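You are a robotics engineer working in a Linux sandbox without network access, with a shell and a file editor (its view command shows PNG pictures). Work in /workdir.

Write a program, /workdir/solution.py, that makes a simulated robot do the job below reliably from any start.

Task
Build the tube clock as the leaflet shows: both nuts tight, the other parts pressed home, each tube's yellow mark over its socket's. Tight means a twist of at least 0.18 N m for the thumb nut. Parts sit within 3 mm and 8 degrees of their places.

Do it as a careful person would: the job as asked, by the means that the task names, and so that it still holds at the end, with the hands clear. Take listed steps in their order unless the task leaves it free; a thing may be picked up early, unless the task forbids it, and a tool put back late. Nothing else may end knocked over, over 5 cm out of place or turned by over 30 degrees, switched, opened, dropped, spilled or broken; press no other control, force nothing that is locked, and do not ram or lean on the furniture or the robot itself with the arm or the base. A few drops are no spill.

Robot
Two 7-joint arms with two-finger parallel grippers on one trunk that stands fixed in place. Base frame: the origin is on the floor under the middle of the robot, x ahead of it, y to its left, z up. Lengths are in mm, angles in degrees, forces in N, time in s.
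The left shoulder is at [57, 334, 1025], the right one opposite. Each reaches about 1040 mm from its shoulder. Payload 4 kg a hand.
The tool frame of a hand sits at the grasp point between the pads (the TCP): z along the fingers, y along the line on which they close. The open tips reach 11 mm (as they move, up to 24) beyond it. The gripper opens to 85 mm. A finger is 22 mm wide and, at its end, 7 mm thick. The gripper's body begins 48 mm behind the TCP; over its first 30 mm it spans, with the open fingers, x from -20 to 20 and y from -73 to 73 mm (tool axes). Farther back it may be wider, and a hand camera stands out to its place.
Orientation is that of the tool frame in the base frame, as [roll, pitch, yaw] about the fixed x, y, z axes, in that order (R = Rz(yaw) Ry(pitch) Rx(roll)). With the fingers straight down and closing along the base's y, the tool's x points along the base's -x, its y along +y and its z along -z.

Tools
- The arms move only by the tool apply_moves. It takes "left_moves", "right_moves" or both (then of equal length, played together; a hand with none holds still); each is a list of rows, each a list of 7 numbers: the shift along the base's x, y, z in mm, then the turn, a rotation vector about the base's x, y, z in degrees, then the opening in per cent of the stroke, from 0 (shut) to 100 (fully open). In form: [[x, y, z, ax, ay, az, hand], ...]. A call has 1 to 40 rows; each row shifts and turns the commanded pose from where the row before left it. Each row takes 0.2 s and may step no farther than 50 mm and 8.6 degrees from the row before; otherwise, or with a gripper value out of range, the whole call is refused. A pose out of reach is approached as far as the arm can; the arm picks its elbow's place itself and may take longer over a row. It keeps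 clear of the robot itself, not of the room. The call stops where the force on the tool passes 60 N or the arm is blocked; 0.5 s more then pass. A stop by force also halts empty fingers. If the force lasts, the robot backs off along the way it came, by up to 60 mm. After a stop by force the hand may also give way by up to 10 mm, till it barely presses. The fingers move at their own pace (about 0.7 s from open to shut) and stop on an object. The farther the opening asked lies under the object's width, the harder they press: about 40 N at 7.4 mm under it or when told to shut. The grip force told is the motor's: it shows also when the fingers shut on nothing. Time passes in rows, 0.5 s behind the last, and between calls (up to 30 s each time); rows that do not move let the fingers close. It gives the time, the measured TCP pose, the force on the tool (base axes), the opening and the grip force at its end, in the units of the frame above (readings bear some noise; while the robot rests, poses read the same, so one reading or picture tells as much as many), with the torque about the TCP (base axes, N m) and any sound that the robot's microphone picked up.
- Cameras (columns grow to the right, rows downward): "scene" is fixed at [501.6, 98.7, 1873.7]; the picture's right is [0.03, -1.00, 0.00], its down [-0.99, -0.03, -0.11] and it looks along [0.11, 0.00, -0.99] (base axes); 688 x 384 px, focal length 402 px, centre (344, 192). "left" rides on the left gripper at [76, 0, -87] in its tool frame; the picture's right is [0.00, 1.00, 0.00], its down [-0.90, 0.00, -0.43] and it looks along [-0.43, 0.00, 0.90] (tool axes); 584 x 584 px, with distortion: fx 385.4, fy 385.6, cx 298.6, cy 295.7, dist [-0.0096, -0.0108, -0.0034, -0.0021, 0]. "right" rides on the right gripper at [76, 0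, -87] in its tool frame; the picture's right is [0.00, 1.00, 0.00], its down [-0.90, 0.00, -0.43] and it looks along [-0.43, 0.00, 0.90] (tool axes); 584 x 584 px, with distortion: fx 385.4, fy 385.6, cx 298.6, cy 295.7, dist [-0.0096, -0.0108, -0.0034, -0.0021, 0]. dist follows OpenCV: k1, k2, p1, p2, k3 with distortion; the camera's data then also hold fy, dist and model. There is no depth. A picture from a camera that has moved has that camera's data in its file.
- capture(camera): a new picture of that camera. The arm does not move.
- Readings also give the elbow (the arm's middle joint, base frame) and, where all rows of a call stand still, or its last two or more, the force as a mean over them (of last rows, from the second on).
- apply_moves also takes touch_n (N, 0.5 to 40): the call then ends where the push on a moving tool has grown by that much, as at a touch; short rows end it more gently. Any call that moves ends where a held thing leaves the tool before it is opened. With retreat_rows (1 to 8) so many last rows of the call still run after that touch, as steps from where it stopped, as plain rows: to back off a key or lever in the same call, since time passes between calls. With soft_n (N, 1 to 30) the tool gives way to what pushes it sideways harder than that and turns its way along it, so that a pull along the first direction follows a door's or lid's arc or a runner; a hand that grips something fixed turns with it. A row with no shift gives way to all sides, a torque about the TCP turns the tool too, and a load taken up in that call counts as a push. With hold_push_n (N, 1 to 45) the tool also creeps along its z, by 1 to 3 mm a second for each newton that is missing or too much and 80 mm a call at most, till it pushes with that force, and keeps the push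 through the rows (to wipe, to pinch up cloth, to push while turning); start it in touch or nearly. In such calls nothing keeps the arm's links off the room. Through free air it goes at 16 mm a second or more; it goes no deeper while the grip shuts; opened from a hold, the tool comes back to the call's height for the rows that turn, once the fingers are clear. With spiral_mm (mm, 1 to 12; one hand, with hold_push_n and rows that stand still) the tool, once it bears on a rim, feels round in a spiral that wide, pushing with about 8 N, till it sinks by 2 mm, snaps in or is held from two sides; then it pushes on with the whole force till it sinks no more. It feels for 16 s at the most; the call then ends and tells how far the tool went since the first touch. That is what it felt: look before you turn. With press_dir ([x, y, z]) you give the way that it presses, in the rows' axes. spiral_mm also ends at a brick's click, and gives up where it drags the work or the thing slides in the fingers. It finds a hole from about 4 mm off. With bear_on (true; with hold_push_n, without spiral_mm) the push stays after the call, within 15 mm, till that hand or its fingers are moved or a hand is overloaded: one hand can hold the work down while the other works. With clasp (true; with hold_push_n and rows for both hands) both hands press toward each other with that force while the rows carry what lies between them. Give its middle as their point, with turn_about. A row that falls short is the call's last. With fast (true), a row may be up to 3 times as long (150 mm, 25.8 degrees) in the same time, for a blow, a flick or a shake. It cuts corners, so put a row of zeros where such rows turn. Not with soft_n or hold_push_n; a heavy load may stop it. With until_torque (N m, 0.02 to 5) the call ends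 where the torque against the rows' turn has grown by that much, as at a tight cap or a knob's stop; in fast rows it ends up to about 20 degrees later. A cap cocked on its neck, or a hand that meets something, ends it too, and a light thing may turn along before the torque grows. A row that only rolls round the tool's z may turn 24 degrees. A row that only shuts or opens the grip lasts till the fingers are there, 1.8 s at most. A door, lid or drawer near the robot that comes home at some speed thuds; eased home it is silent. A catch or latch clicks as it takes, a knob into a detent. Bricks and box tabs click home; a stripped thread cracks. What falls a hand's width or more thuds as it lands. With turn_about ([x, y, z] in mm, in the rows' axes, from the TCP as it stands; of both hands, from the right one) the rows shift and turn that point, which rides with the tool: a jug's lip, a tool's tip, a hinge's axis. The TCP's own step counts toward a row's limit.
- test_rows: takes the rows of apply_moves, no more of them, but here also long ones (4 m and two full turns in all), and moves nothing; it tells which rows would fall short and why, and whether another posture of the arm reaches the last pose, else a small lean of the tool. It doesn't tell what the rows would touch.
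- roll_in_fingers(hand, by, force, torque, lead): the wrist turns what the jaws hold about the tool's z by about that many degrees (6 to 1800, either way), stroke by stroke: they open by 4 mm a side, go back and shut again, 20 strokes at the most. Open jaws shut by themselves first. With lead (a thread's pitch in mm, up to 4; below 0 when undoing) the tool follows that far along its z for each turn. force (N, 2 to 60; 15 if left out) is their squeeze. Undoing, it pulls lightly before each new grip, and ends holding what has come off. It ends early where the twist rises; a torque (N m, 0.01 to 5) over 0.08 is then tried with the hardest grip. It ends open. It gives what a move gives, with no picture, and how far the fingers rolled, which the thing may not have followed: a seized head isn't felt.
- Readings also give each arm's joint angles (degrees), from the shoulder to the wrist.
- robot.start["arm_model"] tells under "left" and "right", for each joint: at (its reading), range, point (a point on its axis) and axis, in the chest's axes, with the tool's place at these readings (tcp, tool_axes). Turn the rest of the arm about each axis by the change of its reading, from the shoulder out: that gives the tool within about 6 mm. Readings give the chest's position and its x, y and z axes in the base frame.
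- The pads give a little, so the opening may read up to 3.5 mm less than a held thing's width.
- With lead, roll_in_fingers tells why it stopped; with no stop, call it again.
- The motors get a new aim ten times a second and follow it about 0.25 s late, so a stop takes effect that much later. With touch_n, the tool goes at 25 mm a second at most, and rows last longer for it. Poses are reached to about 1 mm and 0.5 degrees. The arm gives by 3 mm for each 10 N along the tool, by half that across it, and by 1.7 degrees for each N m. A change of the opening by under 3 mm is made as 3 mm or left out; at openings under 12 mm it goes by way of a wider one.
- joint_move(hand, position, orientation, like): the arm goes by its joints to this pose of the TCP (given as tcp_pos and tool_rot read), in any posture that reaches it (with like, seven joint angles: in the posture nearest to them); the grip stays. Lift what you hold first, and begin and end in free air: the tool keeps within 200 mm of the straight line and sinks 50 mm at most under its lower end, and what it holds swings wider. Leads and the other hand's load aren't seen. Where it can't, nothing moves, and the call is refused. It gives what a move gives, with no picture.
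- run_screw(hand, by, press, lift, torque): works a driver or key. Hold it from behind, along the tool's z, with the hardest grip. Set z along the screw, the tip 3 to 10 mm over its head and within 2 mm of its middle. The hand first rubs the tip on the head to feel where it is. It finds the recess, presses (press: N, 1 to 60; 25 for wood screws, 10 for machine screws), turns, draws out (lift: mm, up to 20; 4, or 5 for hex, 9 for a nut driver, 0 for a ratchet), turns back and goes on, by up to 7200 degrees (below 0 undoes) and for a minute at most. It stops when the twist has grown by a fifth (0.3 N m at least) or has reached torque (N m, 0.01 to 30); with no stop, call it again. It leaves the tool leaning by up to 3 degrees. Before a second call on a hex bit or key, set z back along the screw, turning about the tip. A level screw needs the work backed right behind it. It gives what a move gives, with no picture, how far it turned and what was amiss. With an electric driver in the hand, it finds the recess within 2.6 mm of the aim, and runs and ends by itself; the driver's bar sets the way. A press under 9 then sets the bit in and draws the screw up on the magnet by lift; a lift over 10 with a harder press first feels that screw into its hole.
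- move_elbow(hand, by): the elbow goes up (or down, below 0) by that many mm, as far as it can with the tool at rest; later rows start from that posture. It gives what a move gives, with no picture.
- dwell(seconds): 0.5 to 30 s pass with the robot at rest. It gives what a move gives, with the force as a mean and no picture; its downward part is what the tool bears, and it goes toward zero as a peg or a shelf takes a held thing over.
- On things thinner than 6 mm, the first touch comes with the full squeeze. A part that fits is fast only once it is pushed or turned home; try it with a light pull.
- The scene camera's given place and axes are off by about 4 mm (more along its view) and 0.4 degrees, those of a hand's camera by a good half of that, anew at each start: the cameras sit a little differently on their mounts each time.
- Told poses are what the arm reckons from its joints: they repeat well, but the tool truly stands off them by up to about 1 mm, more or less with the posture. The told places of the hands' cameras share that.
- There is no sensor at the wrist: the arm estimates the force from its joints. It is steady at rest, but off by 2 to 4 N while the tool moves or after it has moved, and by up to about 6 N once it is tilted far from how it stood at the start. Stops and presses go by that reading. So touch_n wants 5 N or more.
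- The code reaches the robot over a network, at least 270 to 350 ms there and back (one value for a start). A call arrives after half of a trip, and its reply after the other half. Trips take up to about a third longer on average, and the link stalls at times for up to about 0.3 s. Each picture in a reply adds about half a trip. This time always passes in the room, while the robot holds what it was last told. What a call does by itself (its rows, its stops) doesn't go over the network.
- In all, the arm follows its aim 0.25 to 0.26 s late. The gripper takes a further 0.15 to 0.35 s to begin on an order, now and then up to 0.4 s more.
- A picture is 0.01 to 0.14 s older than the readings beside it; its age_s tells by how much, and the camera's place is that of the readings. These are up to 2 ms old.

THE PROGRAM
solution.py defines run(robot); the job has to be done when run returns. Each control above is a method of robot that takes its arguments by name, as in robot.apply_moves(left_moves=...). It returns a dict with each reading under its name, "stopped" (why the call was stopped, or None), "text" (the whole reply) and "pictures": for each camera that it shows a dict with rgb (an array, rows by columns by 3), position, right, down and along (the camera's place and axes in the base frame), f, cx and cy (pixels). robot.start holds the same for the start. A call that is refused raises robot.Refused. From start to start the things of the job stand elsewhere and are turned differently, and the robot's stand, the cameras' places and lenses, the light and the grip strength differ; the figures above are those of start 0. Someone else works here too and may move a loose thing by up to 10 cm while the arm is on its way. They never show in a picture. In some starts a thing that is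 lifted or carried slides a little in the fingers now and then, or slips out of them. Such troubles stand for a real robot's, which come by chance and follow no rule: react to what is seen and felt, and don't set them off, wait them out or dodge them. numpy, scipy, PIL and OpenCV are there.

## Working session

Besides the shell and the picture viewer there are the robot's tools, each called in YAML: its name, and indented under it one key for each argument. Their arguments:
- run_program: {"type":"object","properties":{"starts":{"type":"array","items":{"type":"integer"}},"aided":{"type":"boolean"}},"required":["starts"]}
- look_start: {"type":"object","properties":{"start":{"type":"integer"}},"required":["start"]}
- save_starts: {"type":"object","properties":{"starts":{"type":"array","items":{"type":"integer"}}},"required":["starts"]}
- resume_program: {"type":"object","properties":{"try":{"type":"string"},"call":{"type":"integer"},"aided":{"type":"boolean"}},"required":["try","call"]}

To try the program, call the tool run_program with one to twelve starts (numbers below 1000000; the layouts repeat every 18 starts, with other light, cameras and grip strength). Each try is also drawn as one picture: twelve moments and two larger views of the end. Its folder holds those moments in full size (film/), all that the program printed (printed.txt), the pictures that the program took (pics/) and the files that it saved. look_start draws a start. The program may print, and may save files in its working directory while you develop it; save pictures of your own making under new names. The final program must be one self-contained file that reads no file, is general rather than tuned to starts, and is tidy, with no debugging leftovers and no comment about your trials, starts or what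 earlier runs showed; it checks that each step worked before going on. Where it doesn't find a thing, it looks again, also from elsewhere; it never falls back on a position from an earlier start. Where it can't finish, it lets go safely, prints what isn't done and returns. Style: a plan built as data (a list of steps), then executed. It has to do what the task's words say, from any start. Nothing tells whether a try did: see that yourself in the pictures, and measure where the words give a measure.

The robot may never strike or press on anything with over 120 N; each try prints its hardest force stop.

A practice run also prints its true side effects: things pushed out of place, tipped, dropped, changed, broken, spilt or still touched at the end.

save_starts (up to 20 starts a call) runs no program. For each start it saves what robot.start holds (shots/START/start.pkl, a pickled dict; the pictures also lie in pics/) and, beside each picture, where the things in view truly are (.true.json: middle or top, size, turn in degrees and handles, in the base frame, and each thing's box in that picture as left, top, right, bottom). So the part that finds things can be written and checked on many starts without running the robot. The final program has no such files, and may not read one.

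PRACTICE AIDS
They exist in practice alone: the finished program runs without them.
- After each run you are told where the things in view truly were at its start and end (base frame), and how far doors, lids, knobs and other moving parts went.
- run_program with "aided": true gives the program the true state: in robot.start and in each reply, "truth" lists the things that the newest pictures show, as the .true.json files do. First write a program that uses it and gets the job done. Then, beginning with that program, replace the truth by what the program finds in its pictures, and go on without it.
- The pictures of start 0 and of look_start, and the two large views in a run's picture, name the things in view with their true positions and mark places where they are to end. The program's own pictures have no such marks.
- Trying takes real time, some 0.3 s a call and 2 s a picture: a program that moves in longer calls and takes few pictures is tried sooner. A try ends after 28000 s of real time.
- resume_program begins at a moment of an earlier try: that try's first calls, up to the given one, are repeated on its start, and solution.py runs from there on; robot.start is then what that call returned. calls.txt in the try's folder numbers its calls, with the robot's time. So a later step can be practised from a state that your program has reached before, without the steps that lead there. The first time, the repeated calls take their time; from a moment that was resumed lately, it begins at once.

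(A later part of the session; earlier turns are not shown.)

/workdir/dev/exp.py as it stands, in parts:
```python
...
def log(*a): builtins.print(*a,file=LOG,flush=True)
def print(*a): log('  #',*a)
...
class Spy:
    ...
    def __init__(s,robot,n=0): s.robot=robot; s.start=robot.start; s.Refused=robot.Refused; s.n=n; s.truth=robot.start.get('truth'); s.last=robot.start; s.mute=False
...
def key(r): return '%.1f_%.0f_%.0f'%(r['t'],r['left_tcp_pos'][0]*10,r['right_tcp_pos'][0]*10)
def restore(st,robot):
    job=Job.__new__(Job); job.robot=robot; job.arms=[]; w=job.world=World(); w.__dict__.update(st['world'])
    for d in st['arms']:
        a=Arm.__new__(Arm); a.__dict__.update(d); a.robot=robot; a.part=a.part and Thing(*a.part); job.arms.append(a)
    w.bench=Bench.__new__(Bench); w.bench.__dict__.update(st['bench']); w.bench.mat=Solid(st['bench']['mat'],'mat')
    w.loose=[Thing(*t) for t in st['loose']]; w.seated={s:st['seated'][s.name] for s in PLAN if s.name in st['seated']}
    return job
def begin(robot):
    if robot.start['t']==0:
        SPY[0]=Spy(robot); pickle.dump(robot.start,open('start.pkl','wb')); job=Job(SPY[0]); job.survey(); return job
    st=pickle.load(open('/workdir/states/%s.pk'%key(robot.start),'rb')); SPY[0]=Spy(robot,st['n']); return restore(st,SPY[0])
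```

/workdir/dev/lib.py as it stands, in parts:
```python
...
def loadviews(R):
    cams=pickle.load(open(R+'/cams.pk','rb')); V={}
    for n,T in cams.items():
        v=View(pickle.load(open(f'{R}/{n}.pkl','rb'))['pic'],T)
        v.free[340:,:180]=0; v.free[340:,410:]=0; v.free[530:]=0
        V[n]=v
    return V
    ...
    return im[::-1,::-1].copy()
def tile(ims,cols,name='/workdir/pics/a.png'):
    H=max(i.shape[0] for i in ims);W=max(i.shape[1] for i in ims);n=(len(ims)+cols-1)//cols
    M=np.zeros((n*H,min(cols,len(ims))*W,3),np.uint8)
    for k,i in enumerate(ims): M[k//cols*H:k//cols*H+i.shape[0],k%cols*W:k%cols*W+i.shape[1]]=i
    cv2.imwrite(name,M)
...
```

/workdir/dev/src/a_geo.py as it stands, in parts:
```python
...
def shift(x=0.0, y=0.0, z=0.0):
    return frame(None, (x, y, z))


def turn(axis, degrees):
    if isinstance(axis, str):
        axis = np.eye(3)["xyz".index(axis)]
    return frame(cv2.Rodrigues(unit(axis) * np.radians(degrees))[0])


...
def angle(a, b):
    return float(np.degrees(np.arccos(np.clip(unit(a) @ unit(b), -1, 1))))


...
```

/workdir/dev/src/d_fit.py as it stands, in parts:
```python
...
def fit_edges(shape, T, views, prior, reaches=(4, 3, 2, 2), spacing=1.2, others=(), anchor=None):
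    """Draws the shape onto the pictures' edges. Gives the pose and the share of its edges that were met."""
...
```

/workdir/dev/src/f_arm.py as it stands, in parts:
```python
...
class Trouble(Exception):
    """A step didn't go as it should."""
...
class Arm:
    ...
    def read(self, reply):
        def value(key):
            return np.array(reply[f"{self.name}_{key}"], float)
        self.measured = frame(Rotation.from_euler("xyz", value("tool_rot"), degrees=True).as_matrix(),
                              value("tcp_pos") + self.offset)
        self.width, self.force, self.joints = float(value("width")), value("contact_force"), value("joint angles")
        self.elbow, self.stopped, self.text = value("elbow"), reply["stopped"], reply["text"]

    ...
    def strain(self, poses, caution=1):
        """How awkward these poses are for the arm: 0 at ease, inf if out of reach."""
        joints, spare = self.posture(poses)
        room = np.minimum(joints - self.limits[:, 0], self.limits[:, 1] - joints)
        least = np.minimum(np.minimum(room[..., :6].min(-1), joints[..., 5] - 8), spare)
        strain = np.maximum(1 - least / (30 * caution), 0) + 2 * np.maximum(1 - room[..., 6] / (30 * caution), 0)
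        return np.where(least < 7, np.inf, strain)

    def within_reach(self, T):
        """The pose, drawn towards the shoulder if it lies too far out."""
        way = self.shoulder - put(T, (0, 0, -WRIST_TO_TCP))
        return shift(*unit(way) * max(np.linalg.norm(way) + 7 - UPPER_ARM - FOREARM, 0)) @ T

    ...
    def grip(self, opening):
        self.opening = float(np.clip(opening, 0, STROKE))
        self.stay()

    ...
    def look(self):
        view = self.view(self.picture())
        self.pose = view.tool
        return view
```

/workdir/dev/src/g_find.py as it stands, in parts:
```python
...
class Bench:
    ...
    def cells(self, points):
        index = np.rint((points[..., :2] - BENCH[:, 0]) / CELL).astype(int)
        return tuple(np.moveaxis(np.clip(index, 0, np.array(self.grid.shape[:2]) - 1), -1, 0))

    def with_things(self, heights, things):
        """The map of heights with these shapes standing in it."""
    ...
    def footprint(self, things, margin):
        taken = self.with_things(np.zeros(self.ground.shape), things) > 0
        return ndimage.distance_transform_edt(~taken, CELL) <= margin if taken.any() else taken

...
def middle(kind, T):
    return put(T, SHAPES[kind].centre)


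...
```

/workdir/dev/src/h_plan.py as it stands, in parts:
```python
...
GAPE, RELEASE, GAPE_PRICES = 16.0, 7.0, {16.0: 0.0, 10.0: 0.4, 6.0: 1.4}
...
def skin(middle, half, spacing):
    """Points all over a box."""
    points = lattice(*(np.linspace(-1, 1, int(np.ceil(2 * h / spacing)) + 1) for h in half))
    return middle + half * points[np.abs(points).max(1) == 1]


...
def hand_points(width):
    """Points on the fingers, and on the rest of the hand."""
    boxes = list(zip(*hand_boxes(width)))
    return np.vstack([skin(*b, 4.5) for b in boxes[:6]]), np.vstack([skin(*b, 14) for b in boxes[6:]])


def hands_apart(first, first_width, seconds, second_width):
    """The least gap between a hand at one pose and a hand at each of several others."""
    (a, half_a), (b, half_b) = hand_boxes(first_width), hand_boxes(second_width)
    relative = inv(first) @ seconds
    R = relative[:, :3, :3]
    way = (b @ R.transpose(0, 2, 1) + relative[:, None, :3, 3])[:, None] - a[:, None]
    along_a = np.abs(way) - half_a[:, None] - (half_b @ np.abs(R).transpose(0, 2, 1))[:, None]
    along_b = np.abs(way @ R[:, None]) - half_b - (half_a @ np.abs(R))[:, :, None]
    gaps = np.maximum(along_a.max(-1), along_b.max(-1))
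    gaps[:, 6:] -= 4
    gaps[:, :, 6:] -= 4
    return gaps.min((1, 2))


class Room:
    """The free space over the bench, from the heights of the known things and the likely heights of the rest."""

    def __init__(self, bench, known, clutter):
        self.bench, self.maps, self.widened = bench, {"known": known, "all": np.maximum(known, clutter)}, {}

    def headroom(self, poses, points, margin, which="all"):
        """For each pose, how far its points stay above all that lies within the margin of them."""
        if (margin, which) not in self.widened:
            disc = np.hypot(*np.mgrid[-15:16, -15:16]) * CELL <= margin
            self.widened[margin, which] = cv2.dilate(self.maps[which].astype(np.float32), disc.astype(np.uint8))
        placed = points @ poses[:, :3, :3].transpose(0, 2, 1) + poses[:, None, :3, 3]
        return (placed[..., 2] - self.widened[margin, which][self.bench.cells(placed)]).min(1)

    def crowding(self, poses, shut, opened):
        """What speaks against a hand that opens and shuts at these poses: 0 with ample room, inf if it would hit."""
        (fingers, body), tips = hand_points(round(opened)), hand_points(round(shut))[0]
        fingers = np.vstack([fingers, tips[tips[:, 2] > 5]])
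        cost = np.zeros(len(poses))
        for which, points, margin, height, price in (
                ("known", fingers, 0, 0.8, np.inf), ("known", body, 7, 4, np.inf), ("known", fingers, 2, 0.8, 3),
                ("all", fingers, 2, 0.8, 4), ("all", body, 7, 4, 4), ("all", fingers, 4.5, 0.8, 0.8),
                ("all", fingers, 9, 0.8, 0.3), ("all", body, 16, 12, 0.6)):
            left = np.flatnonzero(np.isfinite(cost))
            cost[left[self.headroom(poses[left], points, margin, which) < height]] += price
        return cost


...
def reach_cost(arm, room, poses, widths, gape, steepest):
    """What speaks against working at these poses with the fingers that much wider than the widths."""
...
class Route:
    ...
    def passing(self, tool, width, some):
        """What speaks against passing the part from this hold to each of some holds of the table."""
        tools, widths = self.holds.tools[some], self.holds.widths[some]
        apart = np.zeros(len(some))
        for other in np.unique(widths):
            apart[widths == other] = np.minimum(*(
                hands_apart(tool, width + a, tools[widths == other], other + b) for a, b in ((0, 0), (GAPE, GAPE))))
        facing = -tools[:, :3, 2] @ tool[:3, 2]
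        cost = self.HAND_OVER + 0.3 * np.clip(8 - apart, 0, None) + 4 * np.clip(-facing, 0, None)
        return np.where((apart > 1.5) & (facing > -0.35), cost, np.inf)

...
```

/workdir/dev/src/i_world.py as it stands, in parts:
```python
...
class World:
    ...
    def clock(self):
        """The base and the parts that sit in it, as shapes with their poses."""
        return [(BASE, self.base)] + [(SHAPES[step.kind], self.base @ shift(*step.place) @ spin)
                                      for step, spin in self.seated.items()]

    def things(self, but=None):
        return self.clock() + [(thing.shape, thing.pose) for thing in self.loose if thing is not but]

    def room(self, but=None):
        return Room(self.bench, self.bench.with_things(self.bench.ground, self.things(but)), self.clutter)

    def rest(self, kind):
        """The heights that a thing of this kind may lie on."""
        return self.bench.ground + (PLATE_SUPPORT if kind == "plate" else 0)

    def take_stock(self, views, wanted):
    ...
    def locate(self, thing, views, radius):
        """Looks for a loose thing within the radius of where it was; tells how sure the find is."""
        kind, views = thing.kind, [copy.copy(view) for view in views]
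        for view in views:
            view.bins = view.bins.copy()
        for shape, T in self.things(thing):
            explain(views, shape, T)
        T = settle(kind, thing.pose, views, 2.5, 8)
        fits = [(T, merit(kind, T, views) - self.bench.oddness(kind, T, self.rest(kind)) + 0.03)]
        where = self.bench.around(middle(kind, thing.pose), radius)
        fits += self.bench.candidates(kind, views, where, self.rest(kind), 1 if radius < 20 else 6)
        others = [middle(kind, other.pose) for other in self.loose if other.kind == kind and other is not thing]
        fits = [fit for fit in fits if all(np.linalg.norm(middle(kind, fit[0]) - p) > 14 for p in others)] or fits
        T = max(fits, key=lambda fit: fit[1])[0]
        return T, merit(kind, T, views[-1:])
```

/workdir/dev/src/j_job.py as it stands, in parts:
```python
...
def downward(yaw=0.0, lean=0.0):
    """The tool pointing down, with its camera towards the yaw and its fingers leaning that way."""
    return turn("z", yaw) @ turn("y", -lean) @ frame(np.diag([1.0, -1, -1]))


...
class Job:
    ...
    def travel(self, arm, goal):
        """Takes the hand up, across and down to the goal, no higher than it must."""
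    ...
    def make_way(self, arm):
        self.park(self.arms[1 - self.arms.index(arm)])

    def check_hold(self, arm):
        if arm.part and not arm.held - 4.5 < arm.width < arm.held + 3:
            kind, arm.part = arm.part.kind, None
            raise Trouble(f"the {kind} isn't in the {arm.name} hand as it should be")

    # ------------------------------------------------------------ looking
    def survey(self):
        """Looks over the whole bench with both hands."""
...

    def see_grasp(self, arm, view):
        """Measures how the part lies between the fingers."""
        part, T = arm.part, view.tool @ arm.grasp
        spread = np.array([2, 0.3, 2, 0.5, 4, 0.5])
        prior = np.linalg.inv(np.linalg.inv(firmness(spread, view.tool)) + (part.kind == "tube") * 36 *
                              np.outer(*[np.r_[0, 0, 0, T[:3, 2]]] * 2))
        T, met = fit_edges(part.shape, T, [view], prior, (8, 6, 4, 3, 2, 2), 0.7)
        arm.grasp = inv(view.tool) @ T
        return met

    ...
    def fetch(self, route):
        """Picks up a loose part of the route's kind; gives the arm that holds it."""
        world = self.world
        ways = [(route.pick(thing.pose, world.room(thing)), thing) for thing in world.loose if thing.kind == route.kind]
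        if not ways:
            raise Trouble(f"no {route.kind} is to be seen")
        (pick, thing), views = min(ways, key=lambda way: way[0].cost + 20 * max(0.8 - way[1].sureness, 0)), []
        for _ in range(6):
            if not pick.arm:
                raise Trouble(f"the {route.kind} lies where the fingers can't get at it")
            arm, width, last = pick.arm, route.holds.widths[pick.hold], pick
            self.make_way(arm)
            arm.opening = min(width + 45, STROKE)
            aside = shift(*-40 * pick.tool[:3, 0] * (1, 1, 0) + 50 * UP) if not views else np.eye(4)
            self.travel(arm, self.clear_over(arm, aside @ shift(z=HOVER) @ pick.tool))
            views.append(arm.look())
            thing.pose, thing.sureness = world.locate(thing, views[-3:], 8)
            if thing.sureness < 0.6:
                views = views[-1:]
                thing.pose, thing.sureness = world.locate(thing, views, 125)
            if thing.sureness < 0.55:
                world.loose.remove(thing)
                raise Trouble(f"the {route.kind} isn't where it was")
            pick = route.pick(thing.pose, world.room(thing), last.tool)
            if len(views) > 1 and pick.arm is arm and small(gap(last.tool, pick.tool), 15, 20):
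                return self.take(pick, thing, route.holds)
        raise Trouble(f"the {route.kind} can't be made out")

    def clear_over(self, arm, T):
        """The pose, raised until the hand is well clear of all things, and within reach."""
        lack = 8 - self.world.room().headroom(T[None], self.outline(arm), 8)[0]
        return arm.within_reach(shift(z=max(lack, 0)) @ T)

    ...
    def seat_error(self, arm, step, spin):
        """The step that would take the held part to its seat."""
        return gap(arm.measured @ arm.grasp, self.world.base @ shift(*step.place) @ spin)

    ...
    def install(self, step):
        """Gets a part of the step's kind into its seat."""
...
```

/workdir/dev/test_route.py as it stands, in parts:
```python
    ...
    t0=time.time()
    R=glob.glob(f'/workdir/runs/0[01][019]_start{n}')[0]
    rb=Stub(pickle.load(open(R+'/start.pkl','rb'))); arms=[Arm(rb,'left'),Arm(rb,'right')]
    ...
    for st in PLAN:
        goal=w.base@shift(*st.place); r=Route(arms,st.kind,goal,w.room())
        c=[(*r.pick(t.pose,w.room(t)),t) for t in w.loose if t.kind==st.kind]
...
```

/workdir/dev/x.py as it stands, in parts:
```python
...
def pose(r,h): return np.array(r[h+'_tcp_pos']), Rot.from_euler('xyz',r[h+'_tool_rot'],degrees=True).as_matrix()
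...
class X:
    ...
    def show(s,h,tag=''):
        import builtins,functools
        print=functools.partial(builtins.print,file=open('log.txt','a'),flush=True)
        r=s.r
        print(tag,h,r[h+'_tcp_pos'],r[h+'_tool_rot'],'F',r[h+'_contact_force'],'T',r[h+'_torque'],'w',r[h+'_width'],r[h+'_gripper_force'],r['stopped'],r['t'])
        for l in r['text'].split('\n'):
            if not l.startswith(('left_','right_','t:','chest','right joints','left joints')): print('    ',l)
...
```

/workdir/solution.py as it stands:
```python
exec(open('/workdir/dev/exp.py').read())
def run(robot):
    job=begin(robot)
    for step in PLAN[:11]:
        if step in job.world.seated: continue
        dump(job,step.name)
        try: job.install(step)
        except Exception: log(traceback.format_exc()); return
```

run_program:
  starts: [14]
  aided: true

```text
start 14: the program ran to its end; ended at 179 s after 81 calls; force stops 0; side effects: none; picture: runs/013_start14/film.png
truly, at the start (base frame, mm): cover plate middle [717.0, -270.0, 776.0], turned -90.0 degrees; driver module middle [540.0, -200.0, 770.0], turned 9.0 degrees; timer module middle [530.0, -63.0, 769.0], turned 13.0 degrees; power module middle [650.0, -207.0, 773.0], turned -128.0 degrees; thumb nut middle [575.0, -156.0, 769.0], turned 0.0 degrees; setting knob middle [564.0, -409.0, 770.0], turned 15.0 degrees; colon lamp middle [562.0, 214.0, 793.0], turned -90.0 degrees; thumb nut middle [520.0, -291.0, 769.0], turned 166.0 degrees; setting knob middle [514.0, -366.0, 770.0], turned 99.0 degrees; colon lamp middle [632.0, 214.0, 793.0], turned -90.0 degrees; number tube middle [711.0, 162.0, 772.0], turned 175.0 degrees; number tube middle [730.0, 317.0, 772.0], turned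 -38.0 degrees; number tube middle [557.0, 143.0, 772.0], turned -179.0 degrees; number tube middle [598.0, 323.0, 772.0], turned 159.0 degrees; number tube middle [709.0, 241.0, 772.0], turned -73.0 degrees; number tube middle [580.0, 369.0, 784.0], turned -84.0 degrees
truly, at the end (base frame, mm): cover plate middle [717.0, -270.0, 776.0], turned -90.0 degrees; driver module middle [689.0, 63.0, 802.0], turned -89.0 degrees; timer module middle [689.0, 0.0, 802.0], turned -90.0 degrees; power module middle [657.0, -197.0, 773.0], turned -131.0 degrees; thumb nut middle [575.0, -156.0, 769.0], turned 0.0 degrees; setting knob middle [564.0, -409.0, 770.0], turned 15.0 degrees; colon lamp middle [562.0, 214.0, 793.0], turned -90.0 degrees; setting knob middle [514.0, -366.0, 770.0], turned 99.0 degrees; colon lamp middle [632.0, 214.0, 793.0], turned -90.0 degrees; number tube middle [710.0, 162.0, 772.0], turned -174.0 degrees; number tube middle [730.0, 317.0, 772.0], turned -38.0 degrees; number tube middle [557.0, 143.0, 772.0], turned -179.0 degrees; number tube middle [598.0, 323.0, 772.0], turned 159.0 degrees; number tube middle [709.0, 241.0, 772.0], turned -73.0 degrees; number tube middle [580.0, 369.0, 783.0], turned -84.0 degrees; clock base middle [662.0, 0.0, 799.0], turned -90.0 degrees
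```

```bash
cd /workdir && sed -n '/== state/,$p' runs/013_start14/log.txt; cat > dev/show.py <<'E'
import sys,glob,cv2,numpy as np,pickle,os
# show.py RUN cols size names...   (names: 031l, 040g, c045 ...)
R=glob.glob('/workdir/runs/'+sys.argv[1]+'*')[0]; cols=int(sys.argv[2]); S=int(sys.argv[3]); ims=[]
for n in sys.argv[4:]:
    for f in sorted(glob.glob(f'{R}/{n}.pkl' if n[0]=='c' else f'{R}/o{n}.png')):
        im=pickle.load(open(f,'rb'))['pic']['rgb'][:,:,::-1] if n[0]=='c' else cv2.imread(f)[::-1,::-1]
        im=cv2.resize(im,(S,S),interpolation=cv2.INTER_AREA if im.shape[0]>S else cv2.INTER_CUBIC); cv2.putText(im,os.path.basename(f)[:-4],(3,14),0,0.5,(0,255,255)); ims.append(im)
M=np.zeros((-(-len(ims)//cols)*S,min(cols,len(ims))*S,3),np.uint8)
for k,i in enumerate(ims): M[k//cols*S:k//cols*S+S,k%cols*S:k%cols*S+S]=i
cv2.imwrite('/workdir/pics/a.png',M)
E
python dev/show.py 013_start14 5 340 '*l' '*g'
```

```text
== state 30 driver module
  pick 8.5 left tilt 1 w 24 gape 16.0 flaw 0.0 1s
31 apply l [562.6, -175.8, 874.1] F [0.2, 0.1, -0.1] w 69.1 0 J [-49, 16, 46, 95, 119] t 81
  locate 32 driver 8 [ 1.6  0.  -1.4 -0.7 -3.6  0.1] 1.06 err [ 1.3 -0.  -0.9] tilt 0/4 0s
  pick 8.9 left tilt 4 w 24 gape 16.0 flaw 0.8 1s
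33 apply l [540.5, -199.1, 833.2] F [0.3, -0.2, 1.0] w 69.1 0 J [-51, 31, 50, 84, 109] t 84
  locate 34 driver 8 [-0.3  0.  -0.8  0.   2.6 -0.5] 0.99 err [ 1.4  0.  -1.7] tilt 0/2 0s
  pick 9.1 left tilt 2 w 24 gape 16.0 flaw 0.8 1s
35 apply l [540.3, -198.9, 812.3] F [0.0, 0.7, 1.2] w 40.3 0 J [-51, 28, 49, 85, 112] t 88
36 apply l touch_n=8 [540.8, -199.7, 787.9] F [0.1, 0.1, 1.1] M [-0.01, -0.08, -0.05] w 40.3 0 J [-50, 29, 49, 82, 112] t 89
37 apply l [540.8, -199.6, 787.8] F [0.2, 0.2, 0.9] w 24.0 26 J [-50, 29, 49, 82, 112] t 91
38 apply l [540.7, -199.6, 817.9] F [1.1, -0.3, 0.1] w 24.0 27 J [-50, 27, 48, 85, 113] t 92
  grasp 39 [ 0.5 -0.1 -1.4 -0.5  0.2  0.3] 0.8 err [ 0.6  0.4 -0.9] tilt 0/1
  move seat
40 apply l [689.8, 64.8, 840.2] F [0.0, -0.6, 0.3] w 24.0 27 J [-19, 37, 17, 80, -119] t 102
  grasp 41 [ 0.2  0.1  1.6  0.2 -0.  -0. ] 0.55 err [ 0.4 -0.6 -0.3] tilt 0/0
  base 41 [ 0.2  0.1  0.3 -0.  -0.2 -0.1] 0.68 [663.4  -0.  763.4]
42 apply l [688.9, 61.6, 830.8] F [0.0, 0.2, 0.3] w 24.0 27 J [-18, 38, 17, 78, -120] t 104
  grasp 43 [ 0.1 -0.1 -0.1  0.1  0.2 -0.2] 0.54 err [-0.5 -0.5  0.1] tilt 0/0
  base 43 [-0.4  0.1 -0.1  0.  -0.1  0. ] 0.76 [663.    0.1 763.3]
44 apply l touch_n=7 [689.4, 62.3, 823.6] F [0.1, 0.2, 2.0] M [0.05, -0.04, 0.01] w 24.0 27 J [-18, 39, 17, 77, -120] t 108
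    > stopped in row 12 (left hand): TOUCH
  # touch [-0.35  0.21 -1.84 -0.05 -0.44 -0.62]
45 apply l hold_push_n=30 press_dir=[0, 0, -1] [689.2, 62.0, 821.4] F [-10.7, 4.8, 28.2] M [0.21, 0.26, -0.05] w 24.0 27 J [-18, 40, 16, 76, -120] t 110
    > heard: snap
  # pushed [-0.3   0.56  0.37  0.05 -0.14 -0.53]
  grasp 46 [-0.6 -0.  -0.1  0.  -0.2 -0.5] 0.48 err [ 0.1 -1.  -0.6] tilt 0/0
  base 46 [ 0.3 -0.1  0.1  0.  -0.   0. ] 0.76 [663.3  -0.1 763.4]
  # seen [ 0.01  1.02  0.39  0.26 -0.2  -0.98]
47 apply l [689.1, 61.9, 821.2] F [0.2, -0.4, 0.7] w 31.4 0 J [-18, 40, 16, 76, -120] t 113
48 apply l [688.6, 62.0, 845.9] F [0.3, -0.4, 0.0] w 31.4 0 J [-17, 38, 16, 80, -119] t 115
== state 49 timer module
  pick 8.5 right tilt 1 w 28 gape 16.0 flaw 0.0 2s
50 apply l [421.0, 478.5, 1060.4] F [-0.6, -1.0, 0.8] w 31.4 0 J [-77, 90, 28, 84, -6] t 123
51 apply r [492.1, -71.6, 883.2] F [0.2, 0.0, 0.5] w 73.3 0 J [-8, 89, 4, 55, -22] t 127
  locate 52 timer 8 [-1.  -0.6 -0.1 -1.3  4.5  0.1] 0.93 err [-0.3 -0.3 -0. ] tilt 0/5 0s
  pick 8.9 right tilt 5 w 28 gape 16.0 flaw 0.4 1s
53 apply r [530.3, -62.7, 832.2] F [0.4, -0.4, -0.3] w 73.3 0 J [-7, 78, 3, 60, -19] t 130
  locate 54 timer 8 [ 0.9 -0.1  0.5  0.  -5.2  0.3] 0.93 err [-0.  -0.4  0.5] tilt 0/0 0s
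  pick 8.5 right tilt 0 w 28 gape 16.0 flaw 0.0 1s
55 apply r [530.3, -63.2, 811.2] F [0.8, 0.9, -0.5] w 44.5 0 J [-6, 84, 5, 50, -21] t 134
56 apply r touch_n=8 [529.9, -63.1, 785.9] F [0.9, -0.3, -0.8] M [0.06, 0.12, 0.16] w 44.5 0 J [-6, 85, 5, 47, -21] t 135
57 apply r [529.8, -63.0, 786.1] F [0.2, -0.2, -0.3] w 28.2 27 J [-6, 86, 5, 47, -21] t 137
58 apply r [529.9, -62.9, 815.3] F [0.4, 0.7, -0.7] w 28.2 27 J [-6, 84, 5, 50, -21] t 139
  grasp 59 [ 0.3  0.  -0.4  0.1 -0.1 -0. ] 0.68 err [-0.4 -0.   0.1] tilt 0/0
  move seat
60 apply r [688.6, 1.1, 838.1] F [-0.2, -0.3, -0.5] w 28.2 27 J [16, 23, -15, 87, -114] t 145
  grasp 61 [ 0.1 -0.1 -0.3 -0.2  0.3  0.2] 0.57 err [ 0.9 -0.6  0.6] tilt 0/0
  base 61 [ 0.3 -0.2  0.5 -0.1  0.3 -0.1] 0.65 [663.7  -0.3 763.9]
62 apply r [689.2, -0.5, 826.4] F [1.4, -0.1, 0.2] w 28.2 27 J [16, 26, -15, 84, -114] t 147
  grasp 63 [-0.1 -0.   0.1 -0.  -0.3  0.1] 0.53 err [ 0.8  0.3 -0.2] tilt 0/0
  base 63 [-0.1  0.1 -0.4 -0.   0.   0. ] 0.66 [663.5  -0.2 763.6]
64 apply r [688.7, 0.2, 827.1] F [1.0, -0.8, -0.4] w 28.2 26 J [16, 24, -15, 86, -114] t 149
  grasp 65 [-0.1  0.1  0.1 -0.  -0.1  0.1] 0.55 err [ 0.  -0.2  0.3] tilt 0/0
  base 65 [-0.1 -0.2 -0.1  0.   0.1 -0. ] 0.64 [663.5  -0.4 763.5]
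66 apply r touch_n=7 [689.2, 0.5, 819.7] F [0.1, 0.0, 0.5] M [0.05, 0.09, 0.1] w 28.2 27 J [16, 25, -15, 85, -114] t 153
    > stopped in row 12 (right hand): TOUCH
  # touch [ 0.31 -0.58 -1.65 -0.03 -0.14  0.07]
67 apply r hold_push_n=30 press_dir=[0, 0, -1] [689.1, 0.9, 815.6] F [-8.9, -5.1, 25.0] M [-0.19, 0.33, 0.11] w 28.2 27 J [16, 26, -15, 84, -114] t 155
    > heard: snap
  # pushed [ 0.37 -1.1   2.45 -0.33 -0.04  0.17]
  grasp 68 [ 0.6 -0.1 -2.8  0.1 -0.2 -0.2] 0.44 err [0.8 0.  0.1] tilt 0/0
  base 68 [ 0.3  0.1  0.4  0.  -0.  -0. ] 0.61 [663.8  -0.2 763.9]
  # seen [ 0.64 -0.37  0.09 -0.46 -0.   -0.02]
69 apply r [689.1, 0.8, 815.5] F [0.5, -0.4, -0.8] w 35.2 0 J [16, 26, -15, 84, -114] t 158
70 apply r [689.4, -0.2, 840.7] F [0.5, -0.7, -0.9] w 35.2 0 J [16, 22, -15, 88, -114] t 160
== state 71 power module
  pick 1.1 right tilt 0 w 20 gape 16.0 flaw 0.0 0s
72 apply r [623.6, -238.3, 883.0] F [-0.4, 0.2, -0.9] w 65.3 0 J [-14, 73, 11, 64, 35] t 166
  locate 73 power 8 [-0.2  0.2  1.6  0.7  1.  -0. ] 0.9 err [ 0.3 -0.1  2.2] tilt 0/1 0s
  pick 1.1 right tilt 1 w 20 gape 16.0 flaw 0.0 0s
74 apply r [650.5, -207.8, 834.1] F [1.1, 0.2, -1.0] w 65.3 0 J [-13, 66, 11, 64, 34] t 169
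  locate 75 power 8 [-0.1 -0.  -1.3  0.4 -0.5 -0.1] 1.11 err [ 0.1 -0.2  0.9] tilt 0/1 0s
  pick 1.1 right tilt 1 w 20 gape 16.0 flaw 0.0 0s
76 apply r [650.1, -207.7, 814.1] F [0.7, -1.1, -0.2] w 36.5 0 J [-13, 68, 11, 61, 34] t 171
77 apply r touch_n=8 [650.3, -207.7, 789.3] F [2.0, -0.3, -0.2] M [0.0, 0.25, 0.18] w 36.5 0 J [-13, 68, 11, 58, 34] t 173
78 apply r [649.9, -207.3, 789.1] F [0.5, -0.4, -0.1] w 19.8 26 J [-12, 69, 11, 57, 33] t 174
79 apply r [649.8, -207.4, 819.5] F [0.2, -0.6, -1.4] w 19.8 27 J [-13, 68, 11, 61, 33] t 176
  grasp 80 [-0.6 -0.   2.  -0.3 -0.1  0.5] 0.81 err [-0.3 -1.2 -0.2] tilt 0/0
  move seat
81 apply r [661.3, -164.6, 878.9] F [0.3, -1.6, -0.5] w 0.0 20 J [-16, 58, 12, 72, 41] t 178
    > stopped in row 6 (right hand): the held thing left the tool; the commanded pose is now the measured one
Traceback (most recent call last):
  File "solution.py", line 7, in run
    try: job.install(step)
         ~~~~~~~~~~~^^^^^^
  File "/workdir/dev/src/j_job.py", line 286, in install
    self.align(arm, step, detail)
    ~~~~~~~~~~^^^^^^^^^^^^^^^^^^^
  File "/workdir/dev/src/j_job.py", line 234, in align
    self.travel(arm, tool(14))
    ~~~~~~~~~~~^^^^^^^^^^^^^^^
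  File "/workdir/dev/src/j_job.py", line 48, in travel
    self.check_hold(arm)
    ~~~~~~~~~~~~~~~^^^^^
  File "/workdir/dev/src/j_job.py", line 76, in check_hold
    raise Trouble(f"the {kind} isn't in the {arm.name} hand as it should be")
<run_path>.Trouble: the power isn't in the right hand as it should be
```

View /workdir/pics/a.png

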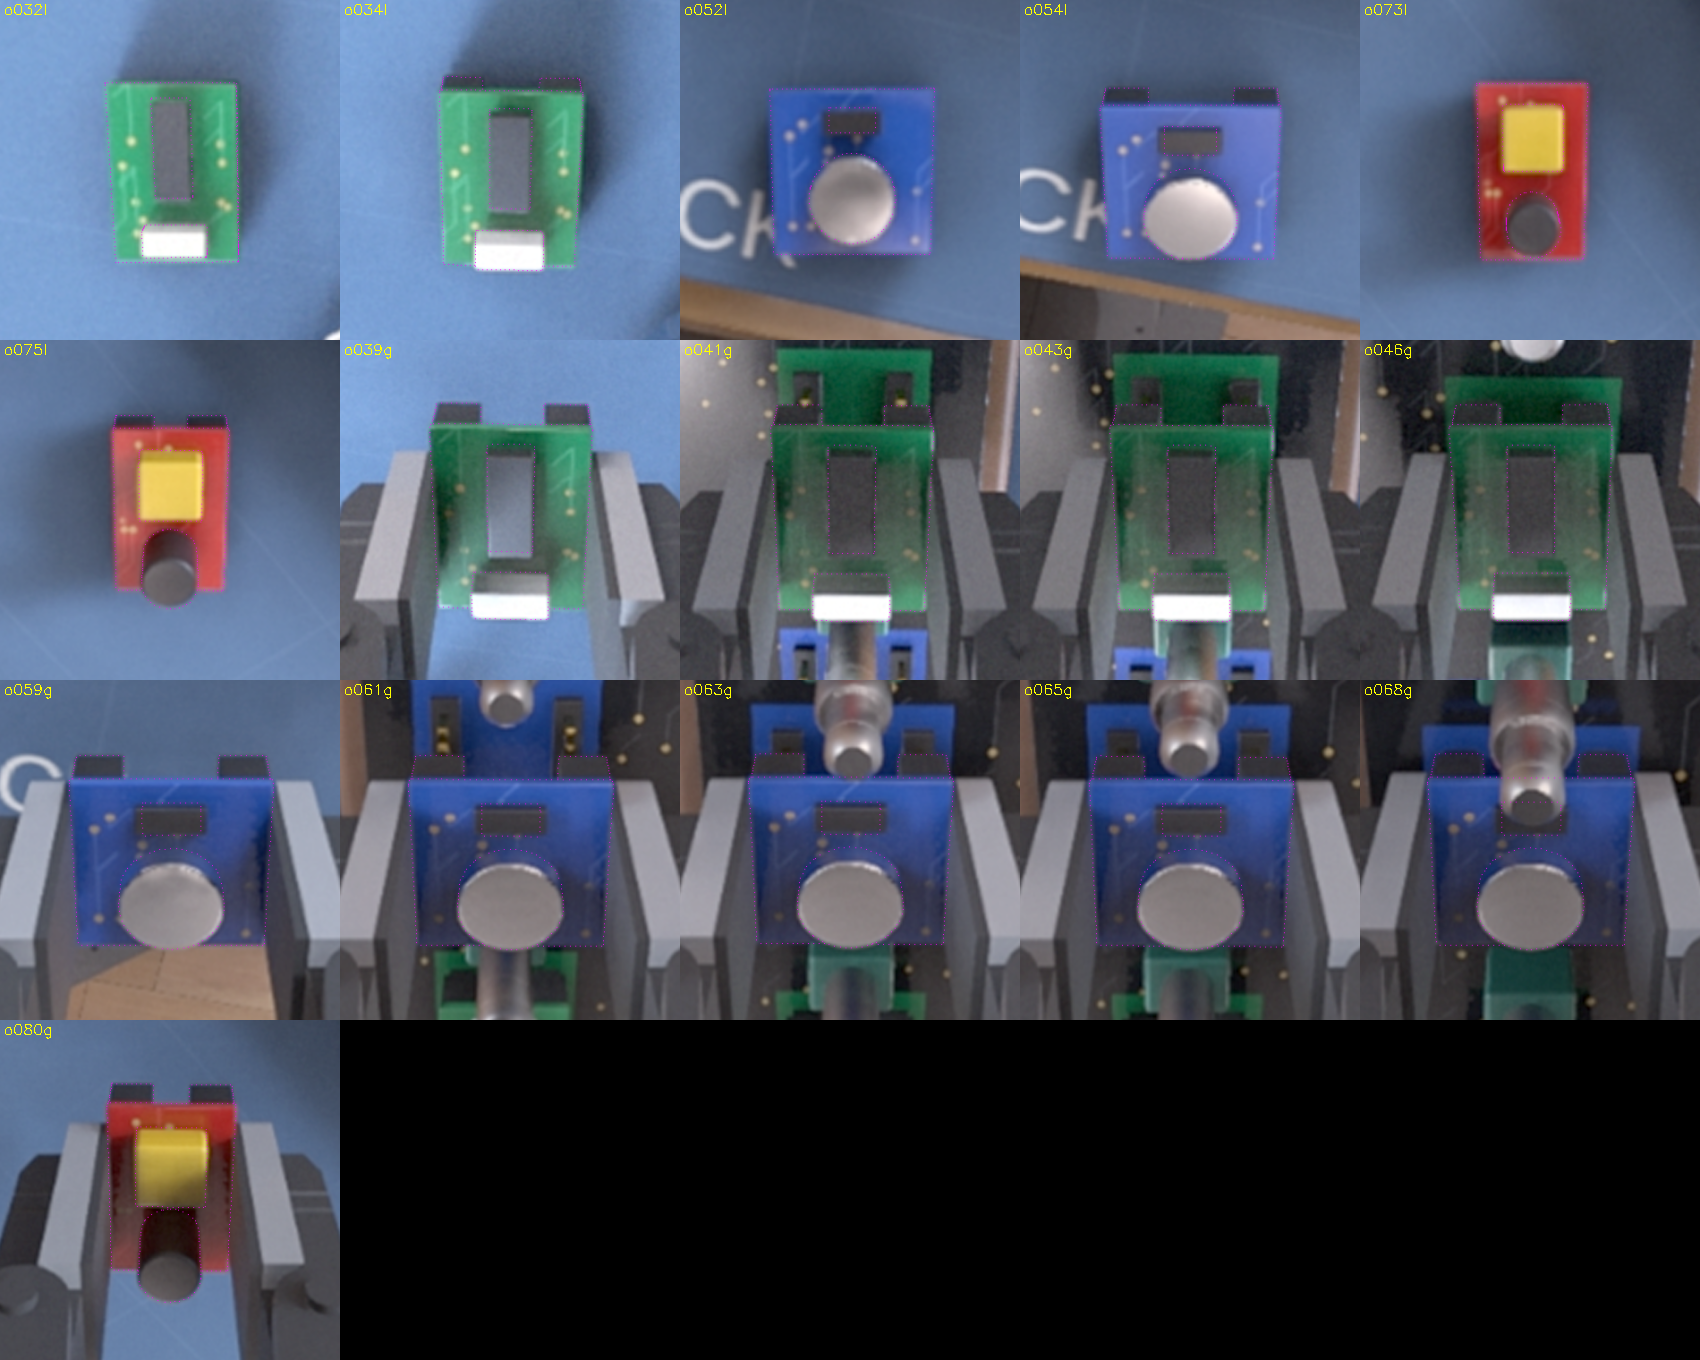

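```bash
cd /workdir && cat > /tmp/v.py <<'E'
import os; os.chdir('/tmp')
exec(open('/workdir/dev/exp.py').read())
job=restore(pickle.load(open('/workdir/runs/013_start14/s030.pk','rb')),None); w=job.world
r=w.room(); im=np.dstack([r.maps['known']-750,r.maps['known']-750,w.clutter-750])*3
cv2.imwrite('/workdir/pics/a.png',cv2.resize(np.clip(im[::-1,::-1],0,255).astype(np.uint8),None,fx=2,fy=2))
for st in PLAN[:3]:
  H=HOLDS(st.kind); P=w.base@shift(*st.place)@H.tools
  for a in job.arms:
    c=reach_cost(a,r,P,H.widths,RELEASE,48)+H.flaws; k=c.argmin(); print(st.kind,a.name,c[k]); builtins.print(st.kind,a.name,c[k],a.strain(P[k]),r.crowding(P[k][None],H.widths[k],H.widths[k]+7),H.flaws[k])
E
python /tmp/v.py
```

```text
driver left 8.100003398517826 0.0 [8.1] 2.686608269187713e-13
driver right 9.092878797639585 0.03149025914086678 [8.7] 0.17819742109128092
timer left 8.504951362165954 0.40494796364811614 [8.1] 2.686682876174968e-13
timer right 8.501106339728077 0.4011029412102516 [8.1] 2.686682876174968e-13
power left 9.097760766508683 0.03540086825205058 [8.7] 0.17819742109128114
power right 8.100003398517826 0.0 [8.1] 2.686682876174968e-13
```

View /workdir/pics/a.png

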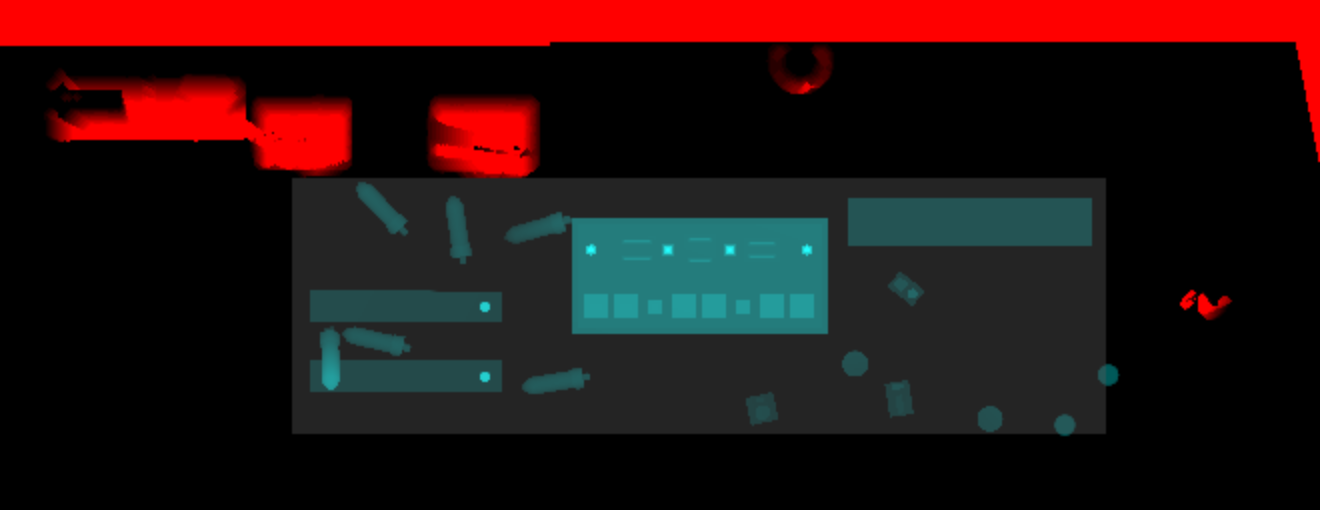

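```bash
cd /workdir
python - <<'E'
p='/workdir/dev/src/h_plan.py'; s=open(p).read()
a=s.index('    relative = inv(first) @ seconds'); b=s.index('    gaps[:, 6:] -= 4')
s=s[:a]+'''    relative = inv(first) @ seconds
    R, p = relative[:, :3, :3], relative[:, :3, 3]
    b_in_a, a_in_b = R @ b.T + p[..., None], R.transpose(0, 2, 1) @ (a.T - p[..., None])
    wide_b, wide_a = np.abs(R) @ half_b.T, np.abs(R).transpose(0, 2, 1) @ half_a.T
    gaps = np.full((len(seconds), len(a), len(b)), -np.inf)
    for k in range(3):
        np.maximum(gaps, np.abs(b_in_a[:, k, None] - a[:, k, None]) - wide_b[:, k, None] - half_a[:, k, None], out=gaps)
        np.maximum(gaps, np.abs(a_in_b[:, k, :, None] - b[:, k]) - wide_a[:, k, :, None] - half_b[:, k], out=gaps)
'''+s[b:]
s=s.replace('''    return gaps.min((1, 2))''','''    return gaps.reshape(len(seconds), -1).min(1)''')
s=s.replace('''        placed = points @ poses[:, :3, :3].transpose(0, 2, 1) + poses[:, None, :3, 3]
        return (placed[..., 2] - self.widened[margin, which][self.bench.cells(placed)]).min(1)
''','''        onto_map = np.diag([1 / CELL, 1 / CELL, 1, 1]) @ shift(*-BENCH[:, 0]) @ poses
        points = np.c_[points, np.ones(len(points))].T.astype(np.float32)
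        row, column, z = onto_map[:, :3].transpose(1, 0, 2).astype(np.float32) @ points
        return (z - cv2.remap(self.widened[margin, which], column, row, cv2.INTER_NEAREST, borderValue=0)).min(1)
''')
s=s.replace('''            cost[left[self.headroom(poses[left], points, margin, which) < height]] += price''','''            if len(left):
                cost[left[self.headroom(poses[left], points, margin, which) < height]] += price''')
s=s.replace("self.bench, self.maps, self.widened = bench, {","self.maps, self.widened = {").replace("def __init__(self, bench, known, clutter)","def __init__(self, known, clutter)")
s=s.replace('''    return np.vstack([skin(*b, 4.5) for b in boxes[:6]]), np.vstack([skin(*b, 14) for b in boxes[6:]])''','''    return np.vstack([skin(*b, 4.5) for b in boxes[:4]] + [skin(*b, 7) for b in boxes[4:6]]), \\
        np.vstack([skin(*b, 15 if b[0][2] > -130 else 25) for b in boxes[6:]])''')
s=s.replace('''            apart[widths == other] = np.minimum(*(
                hands_apart(tool, width + a, tools[widths == other], other + b) for a, b in ((0, 0), (GAPE, GAPE))))
        facing = -tools[:, :3, 2] @ tool[:3, 2]
''','''            for gape in (0, GAPE):
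                left = np.flatnonzero((widths == other) & (apart > 1.5))
                if len(left):
                    apart[left] = np.minimum(apart[left], hands_apart(tool, width + gape, tools[left], other + gape))
''')
s=s.replace('''        apart = np.zeros(len(some))
''','''        facing = -tools[:, :3, 2] @ tool[:3, 2]
        apart = np.where(facing > -0.35, 99.0, 0.0)
''').replace("np.where((apart > 1.5) & (facing > -0.35), cost, np.inf)","np.where(apart > 1.5, cost, np.inf)")
open(p,'w').write(s)

p='/workdir/dev/src/i_world.py'; s=open(p).read()
s=s.replace('''    def room(self, but=None):
        return Room(self.bench, self.bench.with_things(self.bench.ground, self.things(but)), self.clutter)

    def rest(self, kind):
        """The heights that a thing of this kind may lie on."""
        return self.bench.ground + (PLATE_SUPPORT if kind == "plate" else 0)
''','''    def seat(self, step):
        return self.base @ shift(*step.place)

    def room(self, but=None, step=None):
        """The free space, leaving out one loose thing, or what a step's part is to cover."""
        known = self.bench.with_things(self.bench.ground, self.things(but))
        if step:
            seat = self.seat(step)
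            known = np.minimum(known, np.where(self.bench.footprint([(SHAPES[step.kind], seat)], 0), seat[2, 3], np.inf))
        return Room(known, self.clutter)

    def rest(self, kind):
        """The heights that a thing of this kind may lie on."""
        if kind in ("base", "rack", "plate"):
            return self.bench.ground + (PLATE_SUPPORT if kind == "plate" else 0)
        under = [(thing.shape, thing.pose) for thing in self.loose if thing.kind in ("plate", "rack")]
        heights = self.bench.with_things(self.bench.ground, self.clock() + under)
        return ndimage.grey_opening(heights, 8)

    def rested(self, kind, T, views):
        """The pose drawn onto the ground, if the thing lies flat on level ground."""
        shape = SHAPES[kind]
        under = self.rest(kind)[self.bench.cells(put(T, shape.centre + 0.7 * (shape.hull - shape.centre)))]
        axis = T[:3, 2] * (1, 1, 0) if kind == "tube" else UP * np.sign(T[2, 2])
        if np.ptp(under) > 1 or angle(T[:3, 2], axis) > 7 or abs(put(T, shape.hull)[:, 2].min() - under[0]) > 4:
            return T
        level = turn(np.cross(T[:3, 2], axis), angle(T[:3, 2], axis))
        flat = shift(*middle(kind, T)) @ level @ shift(*-middle(kind, T)) @ T
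        flat[2, 3] += under[0] - put(flat, shape.corners)[:, 2].min()
        spin = np.outer(*[np.r_[0, 0, 0, flat[:3, 2]]] * 2)
        prior = np.linalg.inv(np.diag([9, 9, 0.1, 0.1, 0.1, 16]) + 25 * spin)
        return fit_edges(shape, flat, views, prior, (5, 4, 3, 2, 2), 1.0)[0]
''')
s=s.replace('''        T = max(fits, key=lambda fit: fit[1])[0]
''','''        T = self.rested(kind, max(fits, key=lambda fit: fit[1])[0], views)
        if kind == "plate" and T[:3, 0] @ self.base[:3, 0] < 0:
            T = T @ turn("z", 180)
''')
open(p,'w').write(s)

p='/workdir/dev/src/j_job.py'; s=open(p).read()
s=s.replace('''            kind, arm.part = arm.part.kind, None
            raise Trouble(f"the {kind} isn't in the {arm.name} hand as it should be")
''','''            part, arm.part = arm.part, None
            part.pose, part.sureness = arm.measured @ arm.grasp, 0.0
            part.pose[2, 3] = MAT_Z
            self.world.loose.append(part)
            raise Trouble(f"the {part.kind} isn't in the {arm.name} hand as it should be")
''')
s=s.replace('''            if thing.sureness < 0.6:
                views = views[-1:]
                thing.pose, thing.sureness = world.locate(thing, views, 125)
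            if thing.sureness < 0.55:
                world.loose.remove(thing)
                raise Trouble(f"the {route.kind} isn't where it was")
''','''            if thing.sureness < 0.6:
                thing.sureness = 0.0
                raise Trouble(f"the {route.kind} isn't where it was")
''')
s=s.replace('''    def see_grasp(self''','''    def seek(self, thing):
        """Looks from above for a thing that has got away; tells whether it was found near its last place."""
        place, views = middle(thing.kind, thing.pose), []
        arm = self.arms[int(place[1] < 0)]
        self.make_way(arm)
        arm.opening = STROKE
        for aside in (-45, 45):
            tool = downward(0, 20)
            eye = (max(place[0] - 20, 500), place[1] + aside, 1010)
            self.travel(arm, arm.within_reach(shift(*eye - (tool @ MOUNT)[:3, 3]) @ tool))
            views.append(arm.look())
        thing.pose, thing.sureness = self.world.locate(thing, views, 135)
        return thing.sureness > 0.6

    def see_grasp(self''')
s=s.replace("self.world.base @ shift(*step.place)","self.world.seat(step)")
s=s.replace('''self.world.seat(step), self.world.room())
        arm = self.fetch(route)''','''self.world.seat(step), self.world.room(step=step))
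        arm = next((arm for arm in self.arms if arm.part), None) or self.fetch(route)''')
s+='''
    def recover(self, step):
        """Frees the empty hands and finds again what has got away."""
        for arm in self.arms:
            if not arm.part and arm.opening < 5:
                arm.go(self.clear_over(arm, shift(z=20) @ arm.pose), 10)
                arm.grip(40)
        lost = [thing for thing in self.world.loose if not thing.sureness]
        in_sight = [thing for thing in self.world.loose if thing.kind == step.kind] or any(arm.part for arm in self.arms)
        if not in_sight or not all(self.seek(thing) for thing in lost):
            self.survey()

    def carry_out(self, step):
        for _ in range(6):
            try:
                return self.install(step)
            except Trouble as trouble:
                print(f"{step.name}: {trouble}")
                self.recover(step)
        raise Trouble(f"the {step.name} couldn't be fitted")
'''
open(p,'w').write(s)
p='/workdir/dev/test_route.py'; s=open(p).read()
s=s.replace("goal,w.room())","goal,w.room(step=st))")
open(p,'w').write(s)
E
sed -i 's/job.install(step)/job.carry_out(step)/' solution.py; time OMP_NUM_THREADS=1 python dev/test_route.py 24; head -5 runs/013_start14/calls.txt; sed -n '69,73p' runs/013_start14/calls.txt
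```

```text
6 11  dr2:L8/15 ti11:L25G_L/0 . . . nu5:L13_R/0 . . . . . tu7:L1g>R/15 . . tu17:L0Gp>R/0 tu!!![574 144]
1 5.4 s apply_moves
2 10.8 s apply_moves
3 11.1 s capture
4 12.9 s apply_moves
5 13.3 s capture
69 158.3 s apply_moves
70 160.3 s apply_moves
71 160.7 s capture
72 166.4 s apply_moves
73 166.8 s capture
real	0m12.463s
user	0m12.525s
sys	0m0.407s
```

resume_program:
  try: "013_start14"
  call: 71
  aided: true

```text
start 14: the program crashed; ended at 161 s after 0 calls; force stops 0; side effects: none; picture: runs/014_start14/film.png
truly, at the start (base frame, mm): cover plate middle [717.0, -270.0, 776.0], turned -90.0 degrees; driver module middle [540.0, -200.0, 770.0], turned 9.0 degrees; timer module middle [530.0, -63.0, 769.0], turned 13.0 degrees; power module middle [650.0, -207.0, 773.0], turned -128.0 degrees; thumb nut middle [575.0, -156.0, 769.0], turned 0.0 degrees; setting knob middle [564.0, -409.0, 770.0], turned 15.0 degrees; colon lamp middle [562.0, 214.0, 793.0], turned -90.0 degrees; thumb nut middle [520.0, -291.0, 769.0], turned 166.0 degrees; setting knob middle [514.0, -366.0, 770.0], turned 99.0 degrees; colon lamp middle [632.0, 214.0, 793.0], turned -90.0 degrees; number tube middle [711.0, 162.0, 772.0], turned 175.0 degrees; number tube middle [730.0, 317.0, 772.0], turned -38.0 degrees; number tube middle [557.0, 143.0, 772.0], turned -179.0 degrees; number tube middle [598.0, 323.0, 772.0], turned 159.0 degrees; number tube middle [709.0, 241.0, 772.0], turned -73.0 degrees; number tube middle [580.0, 369.0, 784.0], turned -84.0 degrees
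truly, at the end (base frame, mm): cover plate middle [717.0, -270.0, 776.0], turned -90.0 degrees; driver module middle [689.0, 63.0, 802.0], turned -89.0 degrees; timer module middle [689.0, 0.0, 802.0], turned -90.0 degrees; power module middle [650.0, -207.0, 773.0], turned -128.0 degrees; thumb nut middle [575.0, -156.0, 769.0], turned 0.0 degrees; setting knob middle [564.0, -409.0, 770.0], turned 15.0 degrees; colon lamp middle [562.0, 214.0, 793.0], turned -90.0 degrees; thumb nut middle [520.0, -291.0, 769.0], turned 166.0 degrees; setting knob middle [514.0, -366.0, 770.0], turned 99.0 degrees; colon lamp middle [632.0, 214.0, 793.0], turned -90.0 degrees; number tube middle [710.0, 162.0, 772.0], turned -174.0 degrees; number tube middle [730.0, 317.0, 772.0], turned -38.0 degrees; number tube middle [557.0, 143.0, 772.0], turned -179.0 degrees; number tube middle [598.0, 323.0, 772.0], turned 159.0 degrees; number tube middle [709.0, 241.0, 772.0], turned -73.0 degrees; number tube middle [580.0, 369.0, 783.0], turned -84.0 degrees
Traceback (most recent call last):
  File "solution.py", line 3, in run
    job=begin(robot)
  File "<string>", line 74, in begin
FileNotFoundError: [Errno 2] No such file or directory: '/workdir/states/160.7_4212_6889.pk'
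```

```bash
cd /workdir && python - <<'E'
p='/workdir/dev/exp.py'; s=open(p).read()
s=s.replace("""    st=pickle.load(open('/workdir/states/%s.pk'%key(robot.start),'rb'));""","""    me=np.array(key(robot.start).split('_'),float); f=min(glob.glob('/workdir/states/*.pk'),key=lambda f:(np.abs(np.array(os.path.basename(f)[:-3].split('_'),float)-me)@(1,.3,.3),-os.path.getmtime(f))); log('resume',f,me)
    st=pickle.load(open(f,'rb'));""")
open(p,'w').write(s)
E
```

```text
(no output)
```

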